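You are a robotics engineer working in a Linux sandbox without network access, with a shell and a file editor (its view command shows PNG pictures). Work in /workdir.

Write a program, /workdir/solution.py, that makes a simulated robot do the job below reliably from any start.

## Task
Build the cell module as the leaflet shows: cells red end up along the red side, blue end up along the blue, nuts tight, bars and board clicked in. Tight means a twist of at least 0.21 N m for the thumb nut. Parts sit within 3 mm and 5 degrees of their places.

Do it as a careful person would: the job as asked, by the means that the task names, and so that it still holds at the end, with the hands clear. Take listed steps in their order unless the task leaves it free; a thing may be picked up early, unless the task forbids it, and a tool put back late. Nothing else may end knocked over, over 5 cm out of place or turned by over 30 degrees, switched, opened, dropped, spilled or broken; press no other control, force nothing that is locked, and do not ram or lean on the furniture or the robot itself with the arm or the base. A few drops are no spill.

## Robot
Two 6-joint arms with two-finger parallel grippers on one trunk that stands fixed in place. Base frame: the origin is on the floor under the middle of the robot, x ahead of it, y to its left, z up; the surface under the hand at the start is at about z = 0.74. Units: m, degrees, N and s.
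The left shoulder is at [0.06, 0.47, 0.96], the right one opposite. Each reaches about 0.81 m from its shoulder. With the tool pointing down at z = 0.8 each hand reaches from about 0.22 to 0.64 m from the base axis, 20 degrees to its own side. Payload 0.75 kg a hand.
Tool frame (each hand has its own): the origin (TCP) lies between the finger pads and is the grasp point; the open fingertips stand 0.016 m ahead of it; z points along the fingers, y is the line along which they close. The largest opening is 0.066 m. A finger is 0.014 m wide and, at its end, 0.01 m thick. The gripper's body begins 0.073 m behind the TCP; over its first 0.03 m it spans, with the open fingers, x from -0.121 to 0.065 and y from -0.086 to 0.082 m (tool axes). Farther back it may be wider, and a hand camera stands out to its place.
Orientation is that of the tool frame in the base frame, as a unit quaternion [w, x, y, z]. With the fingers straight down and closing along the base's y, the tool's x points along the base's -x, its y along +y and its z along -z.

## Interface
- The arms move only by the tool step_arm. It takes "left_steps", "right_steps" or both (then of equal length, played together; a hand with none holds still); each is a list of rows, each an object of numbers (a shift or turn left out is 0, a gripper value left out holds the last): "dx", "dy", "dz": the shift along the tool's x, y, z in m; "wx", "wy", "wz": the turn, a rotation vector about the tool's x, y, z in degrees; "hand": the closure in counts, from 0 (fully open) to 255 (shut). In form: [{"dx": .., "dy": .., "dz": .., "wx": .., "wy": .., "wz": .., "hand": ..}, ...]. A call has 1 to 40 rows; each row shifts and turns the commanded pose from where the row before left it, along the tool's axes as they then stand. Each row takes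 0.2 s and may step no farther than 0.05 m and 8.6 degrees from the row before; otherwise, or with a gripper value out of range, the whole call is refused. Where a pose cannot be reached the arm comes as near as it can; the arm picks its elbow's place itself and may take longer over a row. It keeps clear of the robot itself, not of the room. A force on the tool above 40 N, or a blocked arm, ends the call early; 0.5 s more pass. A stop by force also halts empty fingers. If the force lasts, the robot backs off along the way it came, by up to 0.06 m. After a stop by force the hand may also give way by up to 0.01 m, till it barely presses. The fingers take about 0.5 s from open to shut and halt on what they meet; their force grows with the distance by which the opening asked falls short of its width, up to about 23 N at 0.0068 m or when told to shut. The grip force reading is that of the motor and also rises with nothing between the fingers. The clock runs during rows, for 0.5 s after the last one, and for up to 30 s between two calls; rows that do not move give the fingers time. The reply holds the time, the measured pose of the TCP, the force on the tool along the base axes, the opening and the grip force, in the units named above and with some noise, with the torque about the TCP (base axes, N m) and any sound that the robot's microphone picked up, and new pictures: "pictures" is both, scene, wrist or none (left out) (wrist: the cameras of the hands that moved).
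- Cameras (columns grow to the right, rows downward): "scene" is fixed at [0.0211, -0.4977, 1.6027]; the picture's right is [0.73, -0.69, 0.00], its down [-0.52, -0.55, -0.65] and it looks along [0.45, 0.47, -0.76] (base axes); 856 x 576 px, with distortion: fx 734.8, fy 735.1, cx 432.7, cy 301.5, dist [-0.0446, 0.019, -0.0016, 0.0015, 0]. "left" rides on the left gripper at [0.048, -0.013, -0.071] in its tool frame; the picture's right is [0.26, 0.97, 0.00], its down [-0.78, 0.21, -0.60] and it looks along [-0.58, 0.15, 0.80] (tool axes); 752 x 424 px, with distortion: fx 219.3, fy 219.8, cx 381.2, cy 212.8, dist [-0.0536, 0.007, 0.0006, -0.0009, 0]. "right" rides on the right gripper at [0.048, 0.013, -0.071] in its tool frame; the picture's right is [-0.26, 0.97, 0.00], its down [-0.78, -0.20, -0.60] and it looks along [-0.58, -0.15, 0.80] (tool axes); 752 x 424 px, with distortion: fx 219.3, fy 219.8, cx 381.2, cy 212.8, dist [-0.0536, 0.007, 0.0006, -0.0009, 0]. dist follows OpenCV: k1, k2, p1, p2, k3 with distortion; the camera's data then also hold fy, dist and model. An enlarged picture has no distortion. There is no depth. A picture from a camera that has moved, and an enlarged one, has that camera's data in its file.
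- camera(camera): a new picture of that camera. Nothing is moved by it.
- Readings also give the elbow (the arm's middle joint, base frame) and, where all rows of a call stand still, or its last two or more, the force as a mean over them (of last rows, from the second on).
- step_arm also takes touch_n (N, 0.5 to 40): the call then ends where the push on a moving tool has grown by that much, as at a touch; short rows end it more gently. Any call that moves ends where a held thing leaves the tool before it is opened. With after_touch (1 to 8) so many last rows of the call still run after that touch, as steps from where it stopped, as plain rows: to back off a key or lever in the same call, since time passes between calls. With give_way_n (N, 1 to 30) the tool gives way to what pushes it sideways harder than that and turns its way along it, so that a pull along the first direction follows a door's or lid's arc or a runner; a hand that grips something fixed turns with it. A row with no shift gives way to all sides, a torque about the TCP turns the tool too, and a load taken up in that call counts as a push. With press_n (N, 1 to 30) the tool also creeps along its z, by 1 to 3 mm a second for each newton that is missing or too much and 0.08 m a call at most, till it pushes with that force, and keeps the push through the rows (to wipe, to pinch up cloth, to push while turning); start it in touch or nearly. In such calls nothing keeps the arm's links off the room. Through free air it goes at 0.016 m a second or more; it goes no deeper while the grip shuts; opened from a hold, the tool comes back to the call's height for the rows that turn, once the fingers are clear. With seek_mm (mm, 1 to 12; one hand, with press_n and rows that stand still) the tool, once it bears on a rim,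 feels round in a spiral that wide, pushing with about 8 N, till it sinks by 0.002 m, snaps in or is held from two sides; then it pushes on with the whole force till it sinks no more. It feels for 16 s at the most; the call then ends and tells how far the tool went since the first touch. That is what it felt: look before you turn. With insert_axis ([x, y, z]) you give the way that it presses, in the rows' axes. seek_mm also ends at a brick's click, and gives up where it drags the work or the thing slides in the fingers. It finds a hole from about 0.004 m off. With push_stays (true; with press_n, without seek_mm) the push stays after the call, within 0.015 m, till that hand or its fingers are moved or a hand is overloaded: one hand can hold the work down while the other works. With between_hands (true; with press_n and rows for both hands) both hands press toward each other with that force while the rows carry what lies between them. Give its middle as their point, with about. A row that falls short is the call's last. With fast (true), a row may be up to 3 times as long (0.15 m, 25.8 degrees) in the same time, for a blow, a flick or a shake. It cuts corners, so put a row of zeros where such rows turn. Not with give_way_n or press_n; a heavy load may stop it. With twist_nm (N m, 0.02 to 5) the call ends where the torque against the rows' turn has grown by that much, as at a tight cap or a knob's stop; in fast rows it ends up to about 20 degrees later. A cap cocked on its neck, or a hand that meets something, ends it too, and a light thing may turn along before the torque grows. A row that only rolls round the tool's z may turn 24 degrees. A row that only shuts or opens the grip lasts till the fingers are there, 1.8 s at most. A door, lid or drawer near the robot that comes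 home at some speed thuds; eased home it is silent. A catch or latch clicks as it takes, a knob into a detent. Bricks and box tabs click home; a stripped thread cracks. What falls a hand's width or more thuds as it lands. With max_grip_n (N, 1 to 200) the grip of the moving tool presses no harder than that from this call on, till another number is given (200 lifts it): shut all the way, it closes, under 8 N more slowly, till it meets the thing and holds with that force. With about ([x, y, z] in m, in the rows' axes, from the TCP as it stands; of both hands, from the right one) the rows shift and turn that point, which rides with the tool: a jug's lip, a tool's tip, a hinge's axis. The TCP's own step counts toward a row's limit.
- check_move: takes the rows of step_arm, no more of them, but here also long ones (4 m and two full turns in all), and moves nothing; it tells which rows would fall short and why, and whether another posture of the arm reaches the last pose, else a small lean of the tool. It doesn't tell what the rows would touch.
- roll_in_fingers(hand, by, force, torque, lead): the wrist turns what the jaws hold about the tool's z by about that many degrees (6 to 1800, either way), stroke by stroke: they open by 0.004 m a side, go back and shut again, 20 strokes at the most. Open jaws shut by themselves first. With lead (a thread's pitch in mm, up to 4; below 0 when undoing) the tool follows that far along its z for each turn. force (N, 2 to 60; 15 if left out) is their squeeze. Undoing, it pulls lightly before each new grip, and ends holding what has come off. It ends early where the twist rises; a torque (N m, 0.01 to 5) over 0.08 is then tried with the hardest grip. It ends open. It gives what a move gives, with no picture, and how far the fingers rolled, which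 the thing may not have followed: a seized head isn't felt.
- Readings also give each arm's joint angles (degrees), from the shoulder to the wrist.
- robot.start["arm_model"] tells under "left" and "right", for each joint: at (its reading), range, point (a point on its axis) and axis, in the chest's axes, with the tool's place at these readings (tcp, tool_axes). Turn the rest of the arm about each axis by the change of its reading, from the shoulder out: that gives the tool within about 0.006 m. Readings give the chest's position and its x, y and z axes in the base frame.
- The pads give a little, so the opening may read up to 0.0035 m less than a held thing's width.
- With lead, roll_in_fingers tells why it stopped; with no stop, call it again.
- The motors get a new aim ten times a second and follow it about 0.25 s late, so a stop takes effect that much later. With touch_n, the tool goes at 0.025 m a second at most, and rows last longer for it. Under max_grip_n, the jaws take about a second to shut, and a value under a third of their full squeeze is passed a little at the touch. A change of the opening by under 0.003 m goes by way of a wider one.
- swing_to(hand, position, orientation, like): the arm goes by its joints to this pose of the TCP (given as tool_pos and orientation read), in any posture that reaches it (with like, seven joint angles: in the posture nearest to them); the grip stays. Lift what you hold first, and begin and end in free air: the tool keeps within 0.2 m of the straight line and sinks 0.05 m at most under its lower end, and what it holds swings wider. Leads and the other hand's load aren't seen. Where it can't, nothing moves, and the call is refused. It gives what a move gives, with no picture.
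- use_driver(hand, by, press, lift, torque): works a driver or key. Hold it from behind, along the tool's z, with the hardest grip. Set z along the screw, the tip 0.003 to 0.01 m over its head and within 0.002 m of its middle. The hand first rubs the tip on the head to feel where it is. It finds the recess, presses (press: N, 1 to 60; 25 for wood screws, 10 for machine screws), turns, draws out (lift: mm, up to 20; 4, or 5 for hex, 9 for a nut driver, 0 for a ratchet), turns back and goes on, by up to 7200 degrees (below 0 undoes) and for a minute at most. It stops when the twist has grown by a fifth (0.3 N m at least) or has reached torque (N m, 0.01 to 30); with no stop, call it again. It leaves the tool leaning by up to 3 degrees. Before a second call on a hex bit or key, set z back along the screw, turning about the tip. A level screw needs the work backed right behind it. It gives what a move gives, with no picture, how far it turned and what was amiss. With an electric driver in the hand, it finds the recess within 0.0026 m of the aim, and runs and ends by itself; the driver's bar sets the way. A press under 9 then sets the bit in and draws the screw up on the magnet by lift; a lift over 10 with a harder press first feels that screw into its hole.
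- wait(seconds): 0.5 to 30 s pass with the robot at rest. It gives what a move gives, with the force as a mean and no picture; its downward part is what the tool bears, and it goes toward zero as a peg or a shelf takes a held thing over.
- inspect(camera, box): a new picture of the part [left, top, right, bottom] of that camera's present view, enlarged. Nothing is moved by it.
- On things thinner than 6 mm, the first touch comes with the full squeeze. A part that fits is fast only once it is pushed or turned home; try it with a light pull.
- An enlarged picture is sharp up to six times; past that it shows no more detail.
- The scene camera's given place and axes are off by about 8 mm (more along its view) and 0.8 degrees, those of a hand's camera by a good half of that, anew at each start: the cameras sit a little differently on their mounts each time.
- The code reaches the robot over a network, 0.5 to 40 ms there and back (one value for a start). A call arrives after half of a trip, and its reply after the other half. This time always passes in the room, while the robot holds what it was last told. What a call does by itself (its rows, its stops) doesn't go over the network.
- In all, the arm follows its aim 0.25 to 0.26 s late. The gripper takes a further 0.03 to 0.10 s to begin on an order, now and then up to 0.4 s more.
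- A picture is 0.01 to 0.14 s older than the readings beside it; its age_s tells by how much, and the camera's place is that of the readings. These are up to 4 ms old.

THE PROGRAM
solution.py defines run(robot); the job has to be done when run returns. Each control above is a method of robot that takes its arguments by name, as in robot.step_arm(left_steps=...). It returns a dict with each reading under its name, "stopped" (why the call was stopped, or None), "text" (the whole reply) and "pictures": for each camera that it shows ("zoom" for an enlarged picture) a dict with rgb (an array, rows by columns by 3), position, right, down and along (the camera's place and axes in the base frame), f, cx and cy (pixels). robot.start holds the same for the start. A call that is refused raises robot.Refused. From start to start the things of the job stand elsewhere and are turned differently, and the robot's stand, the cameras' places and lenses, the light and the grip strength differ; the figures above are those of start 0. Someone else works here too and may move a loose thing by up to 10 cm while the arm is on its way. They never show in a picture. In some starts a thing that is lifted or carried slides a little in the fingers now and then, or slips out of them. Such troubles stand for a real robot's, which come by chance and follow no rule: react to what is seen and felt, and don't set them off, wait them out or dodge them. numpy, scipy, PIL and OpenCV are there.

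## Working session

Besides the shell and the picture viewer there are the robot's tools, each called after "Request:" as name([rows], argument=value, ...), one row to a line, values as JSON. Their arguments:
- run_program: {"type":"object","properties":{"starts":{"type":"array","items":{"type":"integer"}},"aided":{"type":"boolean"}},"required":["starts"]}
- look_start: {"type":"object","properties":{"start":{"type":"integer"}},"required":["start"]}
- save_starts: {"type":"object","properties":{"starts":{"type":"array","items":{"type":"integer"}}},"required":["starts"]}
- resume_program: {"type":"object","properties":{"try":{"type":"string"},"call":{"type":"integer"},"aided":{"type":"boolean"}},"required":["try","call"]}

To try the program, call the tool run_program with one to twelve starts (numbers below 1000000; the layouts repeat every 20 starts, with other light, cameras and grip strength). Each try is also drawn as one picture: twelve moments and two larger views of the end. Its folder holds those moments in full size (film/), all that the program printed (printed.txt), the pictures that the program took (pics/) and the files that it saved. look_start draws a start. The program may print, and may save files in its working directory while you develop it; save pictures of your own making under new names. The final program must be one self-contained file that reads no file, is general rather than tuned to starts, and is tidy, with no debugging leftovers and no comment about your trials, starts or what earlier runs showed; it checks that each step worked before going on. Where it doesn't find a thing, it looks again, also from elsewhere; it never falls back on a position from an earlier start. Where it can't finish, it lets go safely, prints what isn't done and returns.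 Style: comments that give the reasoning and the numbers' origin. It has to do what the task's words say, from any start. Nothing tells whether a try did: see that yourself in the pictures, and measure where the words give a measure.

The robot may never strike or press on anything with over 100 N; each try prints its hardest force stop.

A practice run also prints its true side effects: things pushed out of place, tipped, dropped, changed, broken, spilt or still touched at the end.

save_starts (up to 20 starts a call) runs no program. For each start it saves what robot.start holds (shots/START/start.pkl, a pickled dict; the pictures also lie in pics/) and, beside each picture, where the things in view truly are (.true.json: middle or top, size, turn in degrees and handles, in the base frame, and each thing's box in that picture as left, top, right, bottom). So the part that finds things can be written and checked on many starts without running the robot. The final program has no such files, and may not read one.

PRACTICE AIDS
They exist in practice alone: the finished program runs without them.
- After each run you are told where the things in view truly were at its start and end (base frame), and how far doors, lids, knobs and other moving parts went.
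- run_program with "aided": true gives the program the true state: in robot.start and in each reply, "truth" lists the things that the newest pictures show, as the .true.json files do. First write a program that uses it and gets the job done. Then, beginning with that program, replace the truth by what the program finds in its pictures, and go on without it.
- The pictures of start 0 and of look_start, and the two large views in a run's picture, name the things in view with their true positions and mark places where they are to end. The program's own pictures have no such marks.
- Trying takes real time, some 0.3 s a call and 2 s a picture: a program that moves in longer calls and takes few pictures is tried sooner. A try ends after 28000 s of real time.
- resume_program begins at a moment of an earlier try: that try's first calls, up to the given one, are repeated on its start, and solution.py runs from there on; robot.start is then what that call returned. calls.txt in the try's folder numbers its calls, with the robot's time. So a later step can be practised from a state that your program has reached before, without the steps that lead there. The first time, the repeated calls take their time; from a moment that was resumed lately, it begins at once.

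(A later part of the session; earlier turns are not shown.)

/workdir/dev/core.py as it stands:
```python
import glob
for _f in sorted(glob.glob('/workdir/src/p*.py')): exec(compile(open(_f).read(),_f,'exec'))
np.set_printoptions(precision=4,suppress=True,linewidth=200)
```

```bash
cd /workdir; cat src/p7_arm.py
```

```text
# ---------------------------------------------------------------- moving an arm

# The TCP's height for long moves: a cell in the fingers then clears the finished module by 0.02 m.
TRAVEL = TABLE + 0.21
# The part of a hand camera's picture that looks between and past the fingers.
BOX = [150, 0, 610, 259]


class Trouble(Exception):
    """A step didn't go as planned; the caller may try again."""


def blend(a, b, t):
    return nudged(a, t * gap(b, a))


def hand_pose(place, azimuth, tilt=0.0, roll=0.0):
    """The tool pointing down at a place, its tip swung out towards the azimuth by the tilt."""
    return pose(rz(azimuth) @ ry(-tilt) @ DOWN @ rz(roll), place)


def lowest(tools):
    """How far down the hand and a cell in its fingers reach, for each tool pose."""
    return (tools[..., 2, :3] @ np.array(HAND_BODY + [(0, 0, 0.065)]).T).min(-1) + tools[..., 2, 3]


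def counts(width):
    return int(np.clip(round(255 * (1 - width / WIDEST)), 0, 255))


class Arm(Limb):
    """Moves the true tool, allowing for the arm's errors and for its joints' friction."""

    # A moving joint trails its command by a bias and a friction band. These first guesses come
    # from stepping each joint to and fro; every move then refines them.
    BIAS = np.array([0, -0.4, -0.1, 0, 0.15, -0.05]) * DEG
    BAND = np.array([0.15, 0.7, 0.55, 0.25, 0.3, 0.28]) * DEG
    # N m per radian, from the torque that the readings show for a joint's lag.
    STIFFNESS = np.array([43, 265, 227, 10, 37, 10.4])
    # Joint ranges from arm_model with a reserve; the elbow is kept off its stretch, where it is vague.
    LOWEST = np.array([-165, -95, 26, -160, 12, -165]) * DEG
    HIGHEST = np.array([165, 68.5, 170, 160, 121, 165]) * DEG

    def __init__(self, robot, world, side):
        super().__init__(robot.start, world, side)
        self.robot, self.reply = robot, robot.start
        self.command, self.astray = pose_in(robot.start, side), True
        self.friction = np.c_[self.BIAS, self.BAND]
        self.friction_doubt = np.tile(spread(0.3 * DEG, 0.1 * DEG), (6, 1, 1))
        self.heading = np.zeros(6)
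        self.held, self.grasp, self.parked, self.snaps = None, None, False, 0

    def strain(self, tools):
        """For true tool poses, a cost that grows as the elbow nears its stretch and the other joints
        their limits; inf beyond them."""
        q = angles(inv(self.chain.foot()) @ tools) - self.chain.errors[:6]
        room = np.minimum(q - self.LOWEST, self.HIGHEST - q) / DEG
        cost = np.square(np.maximum(1 - room / [20, 12, 25, 40, 20, 20], 0)) @ [1, 1, 3, 2, 2, 1]
        return np.where((room > 0).all(-1), cost + 0.1 * q[..., 5] ** 2, np.inf)

    def solve(self, tool):
        q = self.chain.angles_for(tool @ inv(self.tool.local))
        if q is None:
            raise Trouble(f"the {self.side} arm can't reach a pose on its way")
        return q

    def commanded(self):
        q = angles(shift(*-self.shoulder) @ self.command)
        return self.chain.q if np.isnan(q).any() else q

    def listen(self, reply):
        """A catch snaps as it takes and pops as it comes undone; the count tells how many hold."""
        heard = " ".join(re.findall(r"heard:.*", reply["text"]))
        self.snaps += heard.count("snap") - heard.count("pop")
        return reply

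    def hear(self, reply):
        self.reply = self.listen(reply)
        for arm in (self, self.other):
            arm.opening = reply[arm.side + "_grip_width"]
            arm.follow(pose_in(reply, arm.side))
        return reply

    def lose_command(self):
        """After a stop, or a call that steers itself, the command is only known to be near the tool."""
        self.command = pose_in(self.reply, self.side)
        self.astray = "pose is now the measured one" not in self.reply["text"]
        self.heading[:] = 0

    def send(self, commands, hand=None):
        """Play a list of joint commands as rows."""
        rows = []
        for q in commands:
            target = shift(*self.shoulder) @ frames(q)[-1]
            step = gap(target, self.command)
            # A row may go 0.05 m and 8.6 degrees.
            for left in range(int(max(norm(step[:3]) / 0.048, norm(step[3:]) / (8.3 * DEG))) + 1, 0, -1):
                then = blend(self.command, target, 1 / left)
                row = gap(inv(self.command) @ then, np.eye(4)) / [1, 1, 1, DEG, DEG, DEG]
                rows.append(dict(zip(("dx", "dy", "dz", "wx", "wy", "wz"), row.tolist())))
                self.command = then
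        if hand is not None:
            rows[0]["hand"] = counts(hand)
        for k in range(0, len(rows), 40):
            self.hear(self.robot.step_arm(**{self.side + "_steps": rows[k:k + 40]}))
            if self.reply["stopped"]:
                self.lose_command()
                raise Trouble(f"the {self.side} arm was stopped: {self.reply['stopped']}")
            if self.held and self.empty():
                raise Trouble(f"the {self.held.kind} slipped out of the {self.side} hand")

    def trace(self, path, hand=None, free=True):
        """Go through joint readings, leading each joint by its friction in the way that it turns."""
        begin = before = self.chain.q
        lead, commands = self.commanded() - before, []
        for q in path:
            turning = np.abs(q - before) > 0.04 * DEG
            self.heading = np.where(turning, np.sign(q - before), self.heading)
            lead = np.where(turning, self.friction[:, 0] + self.friction[:, 1] * self.heading, lead)
            before = np.where(turning, q, before)
            commands.append(before + lead)
        self.send(commands, hand)
        if free:
            self.learn_friction(np.abs(before - begin) > 0, norm(before - begin))

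    def learn_friction(self, turned, travel):
        trail = self.commanded() - self.chain.q
        self.friction_doubt[:, 0, 0] += (0.05 * DEG) ** 2 + (0.005 * travel) ** 2
        for j in np.flatnonzero(turned):
            row, doubt = np.array([1, self.heading[j]]), self.friction_doubt[j]
            gain = doubt @ row / (row @ doubt @ row + (0.15 * DEG) ** 2)
            self.friction[j] += gain * np.clip(trail[j] - row @ self.friction[j], -DEG, DEG)
            doubt -= np.outer(gain, row @ doubt)

    @staticmethod
    def eased(step, pace):
        """Fractions of a way at pace metres (or 200 times as many degrees) a row, slow at both ends."""
        rows = int(1.25 * max(norm(step[:3]) / pace, norm(step[3:]) / (200 * pace * DEG))) + 1
        speed = np.minimum(np.minimum(np.arange(rows), np.arange(rows)[::-1]) + 1, 3)
        return np.cumsum(speed) / speed.sum()

    def glide(self, target, pace=0.015, hand=None, free=True):
        """A straight move of the true tool."""
        here = self.tool.pose
        self.trace([self.solve(blend(here, target, t)) for t in self.eased(gap(target, here), pace)], hand, free)

    def regain_command(self):
        """swing_to is the one call that sets the command outright; it needs free air."""
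        if self.astray:
            here = self.reply
            self.command = pose_in(here, self.side)
            self.hear(self.robot.swing_to(hand=self.side, position=here[self.side + "_tool_pos"],
                                          orientation=here[self.side + "_orientation"],
                                          like=here[self.side + "_joint angles"]))
            self.astray = False

    def swing(self, target, hand=None):
        """A long move by the joints, which neither dips below its ends nor bulges towards the leaflet."""
        self.regain_command()
        begin, end = self.chain.q, self.solve(target)
        swept = max(np.abs(end - begin).max(), norm(gap(target, self.tool.pose)[3:]))
        floor = min(lowest(self.tool.pose), lowest(target), TABLE + 0.16)
        front = max(self.tool.pose[0, 3], target[0, 3], 0.62)
        path = []
        for t in self.eased(np.r_[0.5 * norm((end - begin)[:3]), 0, 0, swept], 0.035):
            q = begin + t * (end - begin)
            tool = self.chain.tool_at(q)
            kept = self.chain.angles_for(shift(min(front - tool[0, 3], 0), 0, max(floor - lowest(tool), 0)) @ tool)
            path.append(q if kept is None or t > 0.999 else kept)
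        self.trace(path, hand)

    def lifted(self, tool, rise):
        """The pose so much higher, its tip swung outwards as far as reaching it takes."""
        tool = shift(z=rise) @ tool
        sideways = unit(np.cross(tool[:3, 3] - self.shoulder, UP))
        for swung in np.arange(0, 40, 2) * DEG:
            for back in (0, 0.02, 0.04) if swung > 30 * DEG else (0,):
                there = nudged(tool, np.r_[back * np.cross(sideways, UP), swung * sideways])
                if self.strain(there) < np.inf:
                    return there
        return tool

    def rise(self):
        if self.tool.pose[2, 3] < TRAVEL - 0.02:
            if self.astray:
                self.glide(self.lifted(self.tool.pose, 0.035), pace=0.008, free=False)
                self.regain_command()
            self.descend(self.tool.pose, TRAVEL - self.tool.pose[2, 3], 0, pace=0.02)

    def descend(self, base, to, start, pace=0.012, hand=None):
        """Go straight down or up over a pose, between two heights above it."""
        shares = self.eased(np.r_[to - start, np.zeros(5)], pace)
        offset = gap(self.tool.pose, self.lifted(base, start))
        self.trace([self.solve(nudged(self.lifted(base, start + t * (to - start)), offset * max(1 - 2 * t, 0)))
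                    for t in shares], hand)

    def travel(self, base, to, hand=None):
        """Over everything on the table to a height above a pose."""
        self.other.park()
        self.rise()
        top = max(TRAVEL - base[2, 3], to)
        self.parked = False
        self.swing(self.lifted(base, top), hand)
        if top > to:
            self.descend(base, to, top, pace=0.02)

    def park(self):
        if not self.parked:
            self.rise()
            self.swing(hand_pose((0.27, 0.42 * self.outward, TABLE + 0.28), -0.2 * self.outward))
            self.parked = True

    def grip(self, width):
        self.hear(self.robot.step_arm(**{self.side + "_steps": [{"hand": counts(width)}]}))
        if self.reply["stopped"]:
            self.lose_command()

    def grips(self, width):
        """The pads give, so the opening reads about 1 mm less than what lies between them."""
        return abs(self.opening - width + MM) < 3 * MM

    def empty(self):
        return self.opening < 2 * MM

    def step_note(self, goal):
        pass

    def height_over(self, base):
        return self.tool.pose[2, 3] - base[2, 3]

    def push(self, base, force):
        """Press the fingertips straight down, over a pose. The joints are springs, so each is
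        commanded on by its share of the torque; a lower pose alone would also shove sideways."""
        links = [self.chain.foot() @ m for m in frames(self.chain.q + self.chain.offsets(self.chain.q))]
        give = -force * jacobian(links, apply(self.tool.pose, PINCH))[2] / self.STIFFNESS
        self.heading = np.where(np.abs(give) > 0.1 * DEG, np.sign(give), self.heading)
        lead = self.friction[:, 0] + self.friction[:, 1] * self.heading
        end = self.solve(shift(z=self.height_over(base)) @ base) + lead + give
        self.send(np.linspace(self.commanded(), end, 2 + int(force / 2.5))[1:])

    def relax(self):
        """Take the tension out of the joints, so that the hand stays put when the fingers open."""
        self.heading[:] = 0
        self.send([self.chain.q + self.friction[:, 0]])

    def sink(self, base, force, rim=0.0):
        """Lower the tool towards a pose in short steps, till something snaps in, or it bears on something
        and a push takes it no farther; nothing is expected above the rim. The force reading is mostly
        friction, so the touch is told by the tool's falling behind. Returns its height over the pose."""
        goal, snaps = self.height_over(base), self.snaps
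        for _ in range(30):
            goal -= 3 * MM
            self.trace([self.solve(shift(z=goal) @ base)], free=goal > rim + 3 * MM)
            height = self.height_over(base)
            self.step_note(goal)
            if height - goal > 3 * MM:
                for share in np.linspace(0, force, 2 + force // 7)[1:]:
                    if self.snaps <= snaps and self.height_over(base) > height - 2.5 * MM:
                        self.push(base, share)
                goal = self.height_over(base)
                if goal > height - 2.5 * MM:
                    break
            if self.snaps > snaps or height < -8 * MM:
                break
        return self.height_over(base)

    def roll(self, angle, pace, twist=None):
        """Turn the wrist alone, at pace a row, till the torque against it has grown by twist.
        Returns whether it was stopped."""
        count = int(abs(angle) / pace) + 1
        rows = [{"wz": angle / count / DEG}] * count
        for k in range(0, count, 40):
            self.hear(self.robot.step_arm(**{self.side + "_steps": rows[k:k + 40]}, **{"twist_nm": twist} if twist else {}))
            if self.reply["stopped"]:
                self.lose_command()
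                return True
            self.command = self.command @ pose(rz(angle / count * len(rows[k:k + 40])))
        return False

    def twist(self):
        """The torque that the wrist's motor puts out, clockwise as the tool looks."""
        return -np.dot(self.reply[self.side + "_ft_torque"], pose_in(self.reply, self.side)[:3, 2])

    def view(self):
        return self.view_of(self.listen(self.robot.inspect(camera=self.side, box=BOX))["pictures"]["zoom"])

    def viewpoint(self, spot, distance, roll):
        """The least tilted tool pose from which the camera has the spot in the middle of what it sees
        past the fingers, or None."""
        back = shift(*-apply(self.mount, distance * unit(np.array([0, -0.42, 1]))))
        for tilt in np.arange(-10, 50, 5) * DEG:
            tool = hand_pose(spot, np.arctan2(*(spot - self.shoulder)[1::-1]), tilt, roll) @ back
            if self.strain(tool) < 1.2:
                return tool
```

```bash
cd /workdir; cat src/p8_plan.py; cat dev/harness.py
```

```text
# ---------------------------------------------------------------- choosing how to hold a part

# The pads press hardest midway between the TCP and the fingertips.
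PINCH = np.array([FINGER_X / 2, 0, 8 * MM])

FLIP = pose(rx(np.pi), (0, 0, CELL_LENGTH))
# From this far back the taker sees the whole of a part that it is offered.
STANDOFF = 0.07
# What a stop on the table adds to a route's cost.
DETOUR = 3


def hold(width, reach, closing=0, side=0, cost=0):
    """A way to hold a part, in mm and degrees: its width there, the point down to which the fingertips
    reach, the turn of the line of closing from the part's y, and the turn about the part's x from above
    to the side from which the hand comes."""
    return width * MM, pose(rx(side * DEG) @ rz(closing * DEG), np.multiply(reach, MM)), cost


# Fingers that close along a bar have its back under them when they press it in.
BAR_HOLDS = [hold(12.8, (0, 0, 12.2), a, cost=1.5 * np.cos(a * DEG) ** 2) for a in range(0, 180, 30)]
# The later holds of each kind are for a part that has fallen over, and leave room for the other hand.
HOLDS = {
    "cell": [hold(21, (0, 0, 48)), hold(21, (0, 0, 22), side=180)],
    "strip": [hold(25, (0, 0, 22)), hold(25, (18, 0, 24), cost=6), hold(44, (12, 6, 22), side=90)],
    # Held across its ridge, the top hides the whole module from the camera.
    "top": [hold(13.6, (0, 0, 20), cost=3), hold(50, (0, 0, 16), 90)],
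    "nut": [hold(30.4, (0, 0, 6.5)), hold(30.4, (0, 0, 16), side=180)],
    "red bar": BAR_HOLDS + [hold(10.4, (30, 5, 5.2), side=90)],
    "blue bar": BAR_HOLDS + [hold(10.4, (30, 5, 5.2), side=90)],
    "board": [hold(7.4, (0, 0, 18)), hold(40, (0, 0, 18), 90), hold(40, (0, 3, 8), 90, side=90)],
    # These hold nothing: the fingertips bear on a part from above to press it home.
    "bar's back": [hold(26, (0, 0, 10.3), a, cost=abs(a - 90) / 30) for a in (60, 90, 120)] + [hold(0, (0, 0, 30.6), cost=3)],
    "board's edge": [hold(14, (0, 0, 35.3), 90), hold(0, (0, 0, 35.3), cost=1)],
}


def alike(kind):
    """The turns about its upright axis that leave a part looking the same."""
    return [pose(rz(a * DEG)) for a in range(0, 360, {"top": 360, "cell": 10, "nut": 10}.get(kind, 180))]


@functools.cache
def hand_shape(opening_mm):
    """The gripper in boxes, from the task's figures and the finger wedges in the pictures."""
    rail, camera, mount = (-30, 34, -86, 86, -160, -73), (34, 68, -28, 28, -95, -62), (-125, -30, -36, 36, -160, -85)
    boxes, x = [(BLACK, *box) for box in (rail, camera, mount)], FINGER_X / MM
    for s in SIDES:
        y = s * opening_mm / 2
        boxes += [(BLACK, x - 8.5, x + 7.5, y, y + s * 10, -8, 16)]
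        boxes += [(BLACK, x - 14, x + 14, y, y + s * 18, -28, -8), (BLACK, x - 22, x + 28, y, y + s * 36, -73, -28)]
    return Shape(boxes)


def clearance(solid, obstacles, enough=0.015):
    """The least distance of a solid from the table and the obstacles, up to enough."""
    points = apply(solid.pose, solid.shape.points)
    least = enough
    for other in obstacles:
        near = points[norm(points - other.middle, axis=1) < other.shape.radius + least]
        if len(near) or norm(other.middle - solid.middle) < solid.shape.radius:
            least = min(least, other.distance(near).min(initial=least),
                        solid.distance(apply(other.pose, other.shape.skin)).min())
        if least == 0:
            break
    return least


class Grasp:
    """The tool's pose in a part's frame for one hold, tilted about the line of closing to reach farther."""

    def __init__(self, kind, width, frame, cost, tilt):
        self.kind, self.width, self.tilt = kind, width, tilt
        axes = frame[:3, :3] @ ry(-tilt * DEG) @ DOWN
        # The fingertip's lower corner, 8 mm ahead of the pinch and 7 mm beside it, sets the height.
        self.pinch = apply(frame, (8 * abs(np.cos(tilt * DEG)) + 7 * abs(np.sin(tilt * DEG))) * MM * UP)
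        # A nut is held on the wrist's axis, about which it will be turned.
        self.local = pose(axes, self.pinch - axes @ (PINCH * (kind != "nut", 1, 1)))
        self.cost = min((tilt / (22 if tilt > 0 else 14)) ** 2, 6 + abs(tilt) / 50) + 0.5 * (tilt != 0)
        # At its seat a part goes in best from straight above, and a nut in no other way.
        self.seating = np.inf if tilt and kind == "nut" else cost + (tilt / 20) ** 2

    def skews(self):
        """Costs and turns by which the jaws may meet the part askew; they square it up as they shut."""
        yield 0, np.eye(4)
        leans = {"strip": (0, -10, 10), "board": (0,)}.get(self.kind, ())
        for yaw, lean in itertools.product((0, -7, 7, -14, 14, -21, 21), leans):
            if yaw or lean:
                askew = shift(*self.pinch) @ pose(rz(yaw * DEG) @ rx(lean * DEG)) @ shift(*-self.pinch)
                yield 1 + (yaw / (13 if self.kind == "strip" else 5)) ** 2 + (lean / 5) ** 2, askew

    def opening(self, tool, where, picking):
        """How wide the jaws open to take the part, with more room if askew, or to let it go."""
        askew = 0 if self.kind in ROUND else norm(np.cross(tool[:3, 1], where[:3, :3] @ self.local[:3, 1]))
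        return min(self.width + (13 * MM + 0.05 * askew if picking else 5.5 * MM), WIDEST)


@functools.cache
def grasps(kind):
    tilts = [0, 8, 16, 24, 32, 40, 46, 52, 58, -8, -16, -24, -32] + [74, 90, -90] * (kind in ROUND)
    return [Grasp(kind, width, frame @ pose(rz(half)), cost, tilt) for width, frame, cost in HOLDS[kind]
            for half in (0, np.pi)[:1 + (kind not in ROUND)] for tilt in tilts]


@functools.cache
def approaches(kind, picking):
    """For each grasp of a kind, the tool's poses in the part's frame, with what each costs."""
    ways = [[(cost, same @ skew @ grasp.local) for same in alike(kind) for cost, skew in grasp.skews()
             if picking or not cost] for grasp in grasps(kind)]
    return np.array([[cost for cost, _ in row] for row in ways]), np.array([[m for _, m in row] for row in ways])


class Station:
    """A pose at which a part is taken or left, and how well each arm and grasp can do that there."""

    def __init__(self, kind, where, obstacles, rise=0.03, picking=False, seating=False):
        self.kind, self.where, self.obstacles, self.rise, self.picking = kind, where, obstacles, rise, picking
        self.extra, local = approaches(kind, picking)
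        if seating:
            self.extra = self.extra + [[grasp.seating] for grasp in grasps(kind)]
        self.tools = where @ local
        self.downward = self.tools[..., 2, 2] < -0.5
        self.strains, self.found = {}, {}

    def costs(self, arm):
        """The cost of each grasp and way, as far as the arm's joints go."""
        if arm not in self.strains:
            tools, strains = self.tools[self.downward], np.full(self.downward.shape, np.inf)
            strains[self.downward] = np.maximum(arm.strain(tools), arm.strain(shift(z=self.rise) @ tools))
            self.strains[arm] = self.extra + strains
        return self.strains[arm]

    def bounds(self, arm):
        """The least that each grasp can cost here, or what it does cost where that has been worked out."""
        return np.array([self.found.get((arm, grasp), [bound])[0]
                         for grasp, bound in zip(grasps(self.kind), self.costs(arm).min(1))])

    def best(self, arm, grasp):
        """Cost and tool pose of the best way with this grasp, with the room round the hand counted in."""
        if (arm, grasp) not in self.found:
            g, best = grasps(self.kind).index(grasp), (np.inf, None)
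            for k in np.argsort(self.costs(arm)[g]):
                cost, tool = self.costs(arm)[g, k], self.tools[g, k]
                if cost >= best[0]:
                    break
                hand = Solid(hand_shape(round(grasp.opening(tool, self.where, self.picking) / MM)), tool)
                # The table's height is known better than the parts' places, so its room counts double.
                over = apply(tool, hand.shape.points)[:, 2].min() - TABLE
                room = min(clearance(hand, self.obstacles), 2 * over + 2 * MM)
                cost += 2 * (1 - room / 0.015) ** 2 + 8 * max(1 - room / (3 * MM), 0)
                if room > 0.5 * MM and cost < best[0]:
                    best = (cost, tool)
            self.found[arm, grasp] = best
        return self.found[arm, grasp]


def choices(arms, stations, only):
    """Each arm and grasp (or only one grasp) with the least that it can cost to serve all these stations."""
    return [(grasp.cost + bound, arm, grasp) for arm in arms
            for grasp, bound in zip(grasps(stations[0].kind), sum(station.bounds(arm) for station in stations))
            if only in (None, grasp)]


def least(arms, stations, only=None):
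    return min(choice[0] for choice in choices(arms, stations, only))


def choose(arms, stations, only=None):
    """Cost, arm and grasp of the best way to serve all these stations with one grasp."""
    best = (np.inf, None, None)
    for bound, arm, grasp in sorted(choices(arms, stations, only), key=first):
        if bound >= best[0]:
            break
        cost = grasp.cost + sum(station.best(arm, grasp)[0] for station in stations)
        if cost < best[0]:
            best = (cost, arm, grasp)
    return best


def best_stop(arms, before, spots, target, only):
    """Cost, arm, grasp and spot of the best way for these arms from the stations before to one of the
    spots, and for either arm from there to the target with a new grasp."""
    anyone, best = [arms[0], arms[0].other], (np.inf, None, None, None)
    listed = [(least(arms, [*before, spot], only) + least(anyone, [spot, target]), spot) for spot in spots]
    for bound, spot in sorted(listed, key=first)[:40]:
        if bound + DETOUR < best[0] - 1:
            cost, arm, grasp = choose(arms, [*before, spot], only)
            best = min(best, (cost + choose(anyone, [spot, target])[0] + DETOUR, arm, grasp, spot), key=first)
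    return best


@functools.cache
def passes(giving, taking):
    """The taker's tool poses, in the giver's tool frame, in which both hands fit on one part."""
    giver = [Solid(hand_shape(round(giving.width / MM) + spare), np.eye(4)) for spare in (0, 8)]
    taker = hand_shape(round(taking.width / MM) + 12)
    tools = [inv(giving.local) @ same @ taking.local for same in alike(giving.kind)[::1 + (giving.kind in ROUND)]]
    return [tool for tool in tools if norm(apply(tool, PINCH) - PINCH) > 0.02 or abs(tool[1, 1]) < 0.3
            if all(clearance(Solid(taker, tool @ shift(z=-back)), giver) > 3 * MM for back in (0, 0.03))]


def meeting(giver, grasp):
    """Cost, giver's tool pose and taker's pose relative to it for passing a part above the module:
    each hand comes from its own side, and the taker's camera looks down past the giver's fingers."""
    side, best = giver.outward, (np.inf, None, None)
    ways = np.array([hand_pose((0, 0, 0), -side * azimuth * DEG, tilt * DEG, roll * DEG)
                     for azimuth in range(50, 131, 20) for tilt in range(30, 121, 15) for roll in range(0, 360, 30)])
    gives = np.concatenate([shift(x, y * side, TABLE + z) @ ways
                            for x in (0.32, 0.38, 0.44) for y in (-0.03, 0.03, 0.09) for z in (0.28, 0.34)])
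    giving = np.where(lowest(gives) > TABLE + 0.15, giver.strain(gives), np.inf)
    gives, giving = gives[giving < 2], giving[giving < 2]
    for way in passes(giver.grasp, grasp):
        takes = gives @ way
        costs = giving + np.maximum(giver.other.strain(takes), giver.other.strain(takes @ shift(z=-STANDOFF)))
        costs += way[1, 0] ** 2 + 1 - takes[:, 2, 0]
        costs[(lowest(takes) < TABLE + 0.15) | (side * takes[:, 1, 2] < 0.3)] = np.inf
        best = min(best, (costs.min(), gives[costs.argmin()], way), key=first)
    return best
"""dev-only: logging robot, overlays, checkpoints"""
import sys,time,pickle,os,traceback,re
sys.path.insert(0,'/workdir/dev')
os.environ['OMP_NUM_THREADS']=os.environ['OPENBLAS_NUM_THREADS']='1'
import core
from core import *
LOG=None
def fmt(x):
    if isinstance(x,np.ndarray) and x.shape==(6,): return '[%.1f %.1f %.1f|%.1f %.1f %.1f]'%tuple(x*[1e3,1e3,1e3,57.3,57.3,57.3])
    if isinstance(x,np.ndarray) and x.shape==(3,): return '(%.1f %.1f %.1f)'%tuple(x*1e3)
    if isinstance(x,float): return '%.4g'%x
    if isinstance(x,str) and 'clock' in x: return short(x)
    return str(x)
def short(t): return ' / '.join(l for l in t.split('\n') if l.strip() and not re.match(r'(left_|right_|chest|clock|(left|right) joints allow)',l))[:400]
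def log(*a): print(*map(fmt,a),file=LOG,flush=True)
class Spy:
    def __init__(s,r,n=0): s.r=r;s.start=r.start;s.Refused=r.Refused;s.n=n;s.clock=0
    def __getattr__(s,name):
        f=getattr(s.r,name)
        def g(**k):
            s.n+=1;r=f(**k);s.clock=r.get('clock',s.clock)
            if name=='inspect' and 'heard' in r['text']: log('  !#%d'%s.n,'inspect',re.findall('heard.*',r['text']))
            if name not in('inspect',):
                side=k.get('hand') or ('left' if 'left_steps' in k else 'right')
                o={a:b for a,b in k.items() if not a.endswith('_steps') and a not in('position','orientation','like','insert_axis','hand')}
                t=short(r['text'])
                print('  #%d t=%.0f'%(s.n,s.clock),name,side[0],len(k.get(side+'_steps',[])),o or '',r[side+'_tool_pos'],'F',r[side+'_ft_force'],'w',r[side+'_grip_width'],t,file=CALLS,flush=True)
                if 'heard' in t or r['stopped']: log('  !#%d'%s.n,t)
            return r
        return g
M=[];R=[]
def marks(o):
    if not len(o.points) or not hasattr(o,'weights'): return np.zeros((0,3))
    m=o.misses()[0];return np.c_[o.view.project(apply(o.solid.pose,o.points)),np.where(o.weights>0,np.where(abs(m)<1.5,0,1),2)]
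def report(self,view,part,o,ag,shown,me):
    new=getattr(part,'score',0)
    if part is not None: part.score=0
    if not new or ag>.7: M.append(marks(o))
    if part is not None and (new and ag>.7 or not new and (ag<.7 or me<.5 or part.parent is not None and not isinstance(part.parent,Part))): R.append('%s%s=%.2f/%.2f/%.1f'%('+'*bool(new),part.kind,ag,me,shown))
Map.report=report
Map.report_bare=lambda s,*a:log("   bare",*a)
_study=Map.study;SPY=[None]
def show(view):
    im=view.rgb.copy();im[view.free==0]=im[view.free==0]//4*3+(20,0,0)
    for m in M:
        for x,y,c in m: cv2.circle(im,(int(x*16),int(y*16)),11,[(0,255,0),(255,255,0),(255,0,255)][int(c)],-1,cv2.LINE_AA,4)
    cv2.putText(im,str(SPY[0].n),(5,20),0,.7,(0,255,255),2)
    cv2.imwrite('o%04d.jpg'%SPY[0].n,im[...,::-1],[1,88])
def study(self,view,*a,**k):
    before=self.parts();r=_study(self,view,*a,**k);show(view)
    gone=[p.kind for p in before if p not in self.parts()]
    if R or gone: log('   look#%d'%SPY[0].n,len(r),*R,('GONE',gone) if gone else '')
    M.clear();R.clear();return r
def jshow(self,view): show(view);log('   look#%d'%SPY[0].n,*R);M.clear();R.clear()
Job.show=jshow
_view_of=Limb.view_of;JOB=[None]
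def view_of(self,picture):
    if JOB[0]: dump((JOB[0],self.side,picture),'s%04d.pkl'%SPY[0].n)
    return _view_of(self,picture)
Limb.view_of=view_of
Map.study=study
Job.note=lambda self,*a:log('%d t=%.0f'%(SPY[0].n,SPY[0].clock),*a)
def step_note(self,goal):
    m=getattr(JOB[0],'misfit',None)
    if m: print('      goal %.1f'%(goal*1e3),fmt(m()),file=CALLS,flush=True)
Arm.step_note=step_note
class P(pickle.Pickler):
    def persistent_id(s,o):
        if isinstance(o,Spy): return 'robot'
        if isinstance(o,Shape): return ('shape',[k for k in SHAPES if SHAPES[k] is o][0])
        if isinstance(o,Grasp): return ('grasp',o.kind,grasps(o.kind).index(o))
class U(pickle.Unpickler):
    def persistent_load(s,i): return SPY[0] if i=='robot' else SHAPES[i[1]] if i[0]=='shape' else grasps(i[1])[i[2]]
def dump(o,f):
    job=JOB[0];job.misfit=None;t=job.world.templates;job.world.templates={}
    for a in job.arms: a.reply={k:v for k,v in a.reply.items() if k!='pictures'}
    P(open(f,'wb')).dump(o);job.world.templates=t
def checkpoint(job): dump(job,'ck%04d.pkl'%SPY[0].n);log('CHECKPOINT',SPY[0].n)
Job.mark=lambda self:checkpoint(self)
def whole(robot,resume=None):
    job=begin(robot,resume)
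    if resume: Job.survey=lambda self:None
    for stage in (job.build,functools.partial(job.persist,job.put_away)):
        try: stage()
        except Trouble as t: log('STOPPED',t);print('Stopped',t)
        except Exception: log(traceback.format_exc());print('CRASH')
    log('END',job.to_do,job.snaps(),'cpu %.0f'%time.process_time());print('left',job.to_do)
def begin(robot,resume=None):
    global LOG,CALLS
    LOG=open('log.txt','w');CALLS=open('spy.txt','w');SPY[0]=Spy(robot)
    if resume:
        SPY[0].n=int(re.search(r'ck(\d+)',resume).group(1));JOB[0]=U(open('/workdir/runs/'+resume,'rb')).load()
    else: JOB[0]=Job(SPY[0])
    return JOB[0]
```

```bash
cd /workdir; sed -n 1,320p src/p9_job.py
```

```text
# ---------------------------------------------------------------- the job

# Spots on a hand's own side (x, y), with the camera's distance and the hand's roll for each. The first
# five cover the work area; the others look behind things and out to the table's edges.
SURVEY = ((0.37, 0.04, 0.36, 0), (0.6, 0.04, 0.36, 30), (0.57, 0.33, 0.35, -45), (0.38, 0.33, 0.36, -100),
          (0.45, 0.14, 0.3, 80))
SEARCH = SURVEY + ((0.28, 0.12, 0.3, -60), (0.3, 0.5, 0.34, 0), (0.55, 0.52, 0.34, 40), (0.7, 0.3, 0.32, 0),
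                   (0.68, 0.1, 0.3, -50), (0.5, 0.0, 0.28, -90), (0.5, 0.25, 0.28, 100))
# In mm: the top's upper face over the table, the height over it at which a nut meets the thread, and its pitch.
DECK, THREAD, LEAD = 80.9, 8, 1.25
# A stroke of three quarters of a turn: the jaws then shut across any offset that the last stroke
# had along them, so the nut stays on the wrist's axis and the module isn't walked over the table.
STROKE = 270 * DEG
# In N m. The task asks for 0.21 at the nut, and the wrist's reading includes up to 0.15 of friction.
# A weak grip may slip on the nut before TIGHT is read; a reading that stays over FIRM then has to do.
TIGHT, FIRM = 0.4, 0.3
# The parts that click in, and where they are pressed.
CLICKING = {"red bar": "bar's back", "blue bar": "bar's back", "board": "board's edge"}


class Seat:
    """A part's place in the module: its pose on the holder, how far below its rim that lies (both
    given in mm), and the push in N that takes it home."""

    def __init__(self, kind, place, depth, force, rest=np.eye(4)):
        self.kind, self.local, self.rest = kind, shift(*np.array(place) * MM) @ rest, rest
        self.depth, self.force, self.part = depth * MM, force, None


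def leaflet_steps():
    """The leaflet's steps, in order; the seats within one step may be filled in any order."""
    return {
        "cooling strip": [Seat("strip", (0, 0, 6), 14, 4)],
        "cells, red end up": [Seat("cell", (x, -SOCKETS_Y, 6), 14, 4) for x in SOCKETS_X],
        "cells, blue end up": [Seat("cell", (x, SOCKETS_Y, 6), 14, 4, FLIP) for x in SOCKETS_X],
        "top holder": [Seat("top", (0, 0, 68), 21, 6)],
        "nuts": [Seat("nut", (s * STUDS_X, 0, DECK + THREAD), 7.5, 4) for s in SIDES],
        "bars": [Seat("red bar", (0, -FRAMES_Y, DECK), 4.8, 18), Seat("blue bar", (0, FRAMES_Y, DECK), 4.8, 18)],
        "board": [Seat("board", (0, 0, 89), 10, 18)],
    }


class Job:
    def __init__(self, robot):
        self.robot, self.world, self.steps = robot, Map(), leaflet_steps()
        self.arms = [Arm(robot, self.world, side) for side in ("left", "right")]
        self.arms[0].other, self.arms[1].other = self.arms[::-1]
        self.to_do, self.clues, self.shunned, self.missing = list(self.steps), [], [], 0

    @property
    def holder(self):
        if self.world.lacks("holder"):
            raise Trouble("the black holder isn't to be seen")
        return self.world.parts("holder")[0]

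    def loose(self, kind):
        return [part for part in self.world.parts(kind) if part.parent is None]

    def filled(self, kinds):
        return [seat for step in self.steps.values() for seat in step if seat.part and seat.kind in kinds]

    def snaps(self):
        return sum(arm.snaps for arm in self.arms)

    def note(self, *words):
        pass

    def show(self, view):
        pass

    # ------------------------------------------------------------ looking

    def look(self, arm):
        return self.world.study(arm.view(), fallen=True)

    def look_at(self, arm, spot, distance, roll):
        """Bring a camera over a spot on the table, if the arm can. Returns whether it did."""
        tool = arm.viewpoint(np.array([*spot[:2], TABLE]), distance, roll * arm.outward * DEG)
        if tool is not None:
            arm.travel(tool, 0, hand=None if arm.held else WIDEST)
        return tool is not None

    def nearest_arm(self, spot):
        return self.arms[int(spot[1] < 0)]

    def survey(self):
        """Each hand maps its half of the table, which also calibrates its arm and camera."""
        for arm in self.arms[::-1]:
            for n, (x, y, distance, roll) in enumerate(SURVEY):
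                if self.look_at(arm, (x, arm.outward * y), distance, roll):
                    view = arm.view()
                    if n in (0, 3):
                        arm.find_mount(view)
                    self.world.study(view)

    def lacking(self):
        return sum(self.world.lacks(kind) for kind in SHAPES if kind != "leaflet")

    def search(self):
        """Look for what the map lacks: first where it was last known to be, then all over the table."""
        views = [(self.nearest_arm(spot), spot, 0.33, roll) for spot in self.clues for roll in (0, 80, -80)]
        arms = self.arms if self.clues and self.clues[0][1] > 0 else self.arms[::-1]
        for places in (SEARCH[:len(SURVEY)], SEARCH[len(SURVEY):]):
            views += [(arm, (x, arm.outward * y), distance, roll) for arm in arms for x, y, distance, roll in places]
        self.clues = []
        for arm, spot, distance, roll in views:
            if self.lacking() and self.look_at(arm, spot, distance, roll):
                self.look(arm)
        self.missing = self.lacking()
        self.note("searched", [kind for kind in SHAPES if self.world.lacks(kind)])

    def watch(self, arm):
        """Look at the held part and at what lies under it. If it doesn't show where it was, it has
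        slid in the fingers, so it is sought farther afield. Returns the view."""
        view = arm.view()
        if arm.held not in self.world.study(view, fallen=True):
            doubt = self.world.doubt.copy()
            self.loosen_held(arm, 5 * MM, 10 * DEG)
            if self.world.locate(view, arm.held, strict=True) != THERE:
                self.world.doubt = doubt
            self.note("slid?", gap(arm.held.local, inv(arm.grasp.local)), self.world.doubt is not doubt)
        return view

    def check_module(self, arm):
        """If the last picture didn't show the module where the map has it, find it anew from above."""
        bodies = [self.holder] + [seat.part for seat in self.filled(["top"])]
        verdicts = [self.world.verdicts.get(part, UNSEEN) for part in bodies]
        members = [part for part, verdict in self.world.verdicts.items() if verdict == THERE and part.parent in bodies]
        if THERE in verdicts or max(verdicts) == UNSEEN or len(members) > 2 * (GONE in verdicts):
            return
        for slide, roll in itertools.product((0.008, 0.025, 0.06), (0, 70)):
            if self.look_at(arm, self.holder.middle, 0.36, roll) and self.world.seek(arm.view(), bodies[-1], slide):
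                self.look(arm)
                break
        raise Trouble("the module wasn't where it had been seen")

    # ------------------------------------------------------------ taking and leaving

    def approach(self, arm, part, way, opening):
        """Look at a part before the hand comes nearer: it may have been moved, or another put beside it."""
        where = part.middle
        self.look(arm)
        if part not in self.world.parts():
            self.clues.append(where)
            raise Trouble(f"the {part.kind} was no longer where it had been seen")
        if not clearance(Solid(hand_shape(round(opening / MM) - 4), part.pose @ way), self.world.solids(but=[part])):
            raise Trouble(f"there was no room for the fingers beside the {part.kind}")

    def take(self, arm, part, station, grasp):
        tool = station.best(arm, grasp)[1]
        opening, way = grasp.opening(tool, station.where, True), inv(part.pose) @ tool
        arm.travel(tool, 0.11, hand=WIDEST)
        self.approach(arm, part, way, opening)
        arm.descend(part.pose @ way, 0.036, 0.11, hand=opening)
        self.approach(arm, part, way, opening)
        arm.descend(part.pose @ way, 0.008, 0.036, pace=0.008)
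        arm.descend(part.pose @ way, 0, 0.008, pace=0.004)
        self.close_on(arm, part, grasp, opening)
        arm.descend(arm.tool.pose, 0.03, 0, pace=0.008)
        self.watch(arm)

    def close_on(self, arm, part, grasp, opening):
        """The jaws centre the part and square it up; along the pads it stays where it was."""
        ideal, pinch = inv(grasp.local), shift(*grasp.pinch)
        off = min((gap(inv(arm.tool.pose) @ part.pose @ same @ pinch, ideal @ pinch) for same in alike(part.kind)),
                  key=norm)
        arm.grip(0)
        self.note("took", part.kind, off, arm.opening)
        if not arm.grips(grasp.width):
            arm.grip(opening)
            raise Trouble(f"the {part.kind} wasn't between the fingers")
        arm.held, arm.grasp = part, grasp
        local = nudged(ideal @ pinch, off * (1, 0, 1, 0, 1, 0)) @ inv(pinch)
        self.world.attach(part, arm.tool, local, np.zeros((6, 6)))
        self.loosen_held(arm, 1.2 * MM, 2.5 * DEG)

    def loosen_held(self, arm, slide, pivot):
        """A held part can slide along the pads and pivot between them; it gives little in other ways."""
        lever = carry(arm.held.local[:3, 3] - PINCH)
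        twist = 0.8 if arm.held.kind.endswith("bar") else 0.15
        doubt = spread(slide, 0.15 * slide, slide, 0.15 * pivot, pivot, twist * pivot)
        self.world.loosen(arm.held, lever @ doubt @ lever.T)

    def let_go(self, arm, parent, where, doubt):
        """Leave the held part at a pose in the parent's frame."""
        arm.relax()
        part, arm.held = arm.held, None
        arm.grip(arm.grasp.width + 5.5 * MM)
        self.world.attach(part, parent, where, doubt)
        return part

    def set_down(self, arm, station):
        part = arm.held
        where = station.best(arm, arm.grasp)[1] @ inv(arm.grasp.local)
        arm.travel(where @ inv(part.local), 0.075)
        self.loosen_held(arm, MM, 2 * DEG)
        if not self.world.bare(self.watch(arm), Solid(part.shape, where)):
            self.shunned.append(where[:3, 3])
            raise Trouble(f"something lay where the {part.kind} was to be put down")
        arm.descend(where @ inv(part.local), 6 * MM, 0.075)
        arm.sink(where @ inv(part.local), 2)
        where[:2, 3] += (part.middle - apply(where, part.shape.middle))[:2]
        self.let_go(arm, None, where, flat_doubt(2 * MM, 2 * DEG))
        arm.descend(arm.tool.pose, 0.035, 0, pace=0.008)
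        self.look(arm)

    def hand_over(self, giver, grasp, offer, way):
        """Turn a part over: the other hand takes it from another side."""
        taker, part = giver.other, giver.held
        way, opening = giver.grasp.local @ way, min(grasp.width + 0.012, WIDEST)
        giver.travel(offer, 0)
        self.loosen_held(giver, MM, 2 * DEG)
        self.watch(giver)
        taker.parked = False
        taker.swing(part.pose @ way @ shift(z=-STANDOFF), hand=WIDEST)
        giver.offering = True
        try:
            for back in (0.04, 0.01):
                view = taker.view()
                self.world.locate(view, part)
                self.show(view)
                taker.glide(part.pose @ way @ shift(z=-back), pace=0.008, hand=opening)
            taker.glide(part.pose @ way, pace=0.004)
            self.close_on(taker, part, grasp, opening)
        finally:
            # Whichever hand is left without the part draws back, before the other moves.
            giver.offering, idle = False, giver if taker.held else taker
            idle.held = None
            idle.grip(idle.opening + 0.009)
            idle.glide(idle.tool.pose @ shift(z=-0.05), pace=0.01, free=False)
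            idle.park()

    def insert(self, arm, seat, station):
        """Steer the held part into its seat by sight; where it lands on the rim, lift it and aim anew."""
        part, local = arm.held, inv(self.holder.pose) @ station.best(arm, arm.grasp)[1] @ inv(arm.grasp.local)

        allowance = np.zeros(2)

        def aim(y=0.0):
            return self.holder.pose @ shift(*allowance + (0, y)) @ local @ inv(part.local)

        def misfit():
            return both(self.holder.pose[:3, :3].T) @ gap(part.pose @ inv(seat.rest), self.holder.pose @ local @ inv(seat.rest))

        # A cell passes the ledge of the cooling strip's pad 3 mm out from its socket.
        aside = 3 * MM * np.sign(seat.local[1, 3]) if seat.kind == "cell" else 0
        high, low = 0.075 if seat.kind == "cell" else seat.depth + 0.04, seat.depth + 0.014
        arm.travel(aim(aside), high)
        self.loosen_held(arm, MM, 2 * DEG)
        self.watch(arm)
        self.check_module(arm)
        arm.descend(aim(aside), low, high)
        for _ in range(8):
            self.watch(arm)
            arm.descend(aim(), seat.depth + 6 * MM, low, pace=0.004)
            self.note("above", misfit())
            self.misfit = misfit
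            snaps = arm.snaps
            height = arm.sink(aim(), seat.force, seat.depth)
            self.misfit = None
            self.note("sunk", misfit(), arm.snaps - snaps)
            if arm.snaps > snaps:
                break
            arm.relax()
            self.world.loosen(self.holder, flat_doubt(MM, 0.7 * DEG))
            self.loosen_held(arm, 0.7 * MM, 2 * DEG)
            self.watch(arm)
            self.note("seen", misfit())
            if -5 * MM < misfit()[2] < min(3 * MM, seat.depth / 3):
                break
            # Friction makes the hand stray the same way in each descent.
            allowance[:] = np.clip(allowance - 0.3 * misfit()[:2], -1.5 * MM, 1.5 * MM)
            arm.descend(aim(), low + 0.01, height, pace=0.004)
            arm.descend(aim(), low, low + 0.01, pace=0.004)
        else:
            raise Trouble(f"the {seat.kind} wouldn't go in")
        seat.part = self.let_go(arm, self.holder, local, spread(*[0.5 * MM] * 3, DEG, DEG, 0.5 * DEG))
        arm.descend(arm.tool.pose, 0.035, 0, pace=0.008)
        self.look(arm)
        self.note("left", misfit(), "verdict", self.world.verdicts.get(part), self.snaps())
        self.confirm(arm, seat)

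    def confirm(self, arm, seat):
        """A part that the last picture doesn't show in its seat is looked for there from other sides,
        and counts as lost if that seat is seen to be empty."""
        part, verdicts = seat.part, [self.world.verdicts.get(seat.part, UNSEEN)]
        for roll in (0, 70, -70):
            if THERE not in verdicts and self.look_at(arm, part.middle, 0.33, roll):
                self.look(arm)
                self.check_module(arm)
                verdicts.append(self.world.verdicts.get(part, UNSEEN))
        if THERE not in verdicts and GONE in verdicts:
            self.lose(part)
            seat.part = None
            raise Trouble(f"the {seat.kind} didn't stay in its seat")

    def lose(self, part):
        self.clues.append(part.middle)
        self.world.remove(part)

    def press(self, seat):
        """Press a part home with fingers that hold nothing; a hand that grips it easily tears the catch open."""
        part = seat.part
        station = Station(CLICKING[seat.kind], part.pose, self.world.solids(but=[part]), seating=True)
        cost, arm, grasp = choose(self.arms, [station])
        if cost == np.inf:
            raise Trouble(f"no hand can press on the {seat.kind}")
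        way = inv(part.pose) @ station.best(arm, grasp)[1]
        arm.travel(part.pose @ way, 0.04, hand=WIDEST)
        self.look(arm)
        self.check_module(arm)
        arm.descend(part.pose @ way, 0.008, 0.04, pace=0.006, hand=grasp.width)
        height = arm.sink(part.pose @ way, seat.force)
        arm.descend(arm.tool.pose, 0.035, 0, pace=0.006)
        self.note("pressed", seat.kind, arm.side, grasp.tilt, grasp.width, height, self.snaps())

    # ------------------------------------------------------------ the nuts
```

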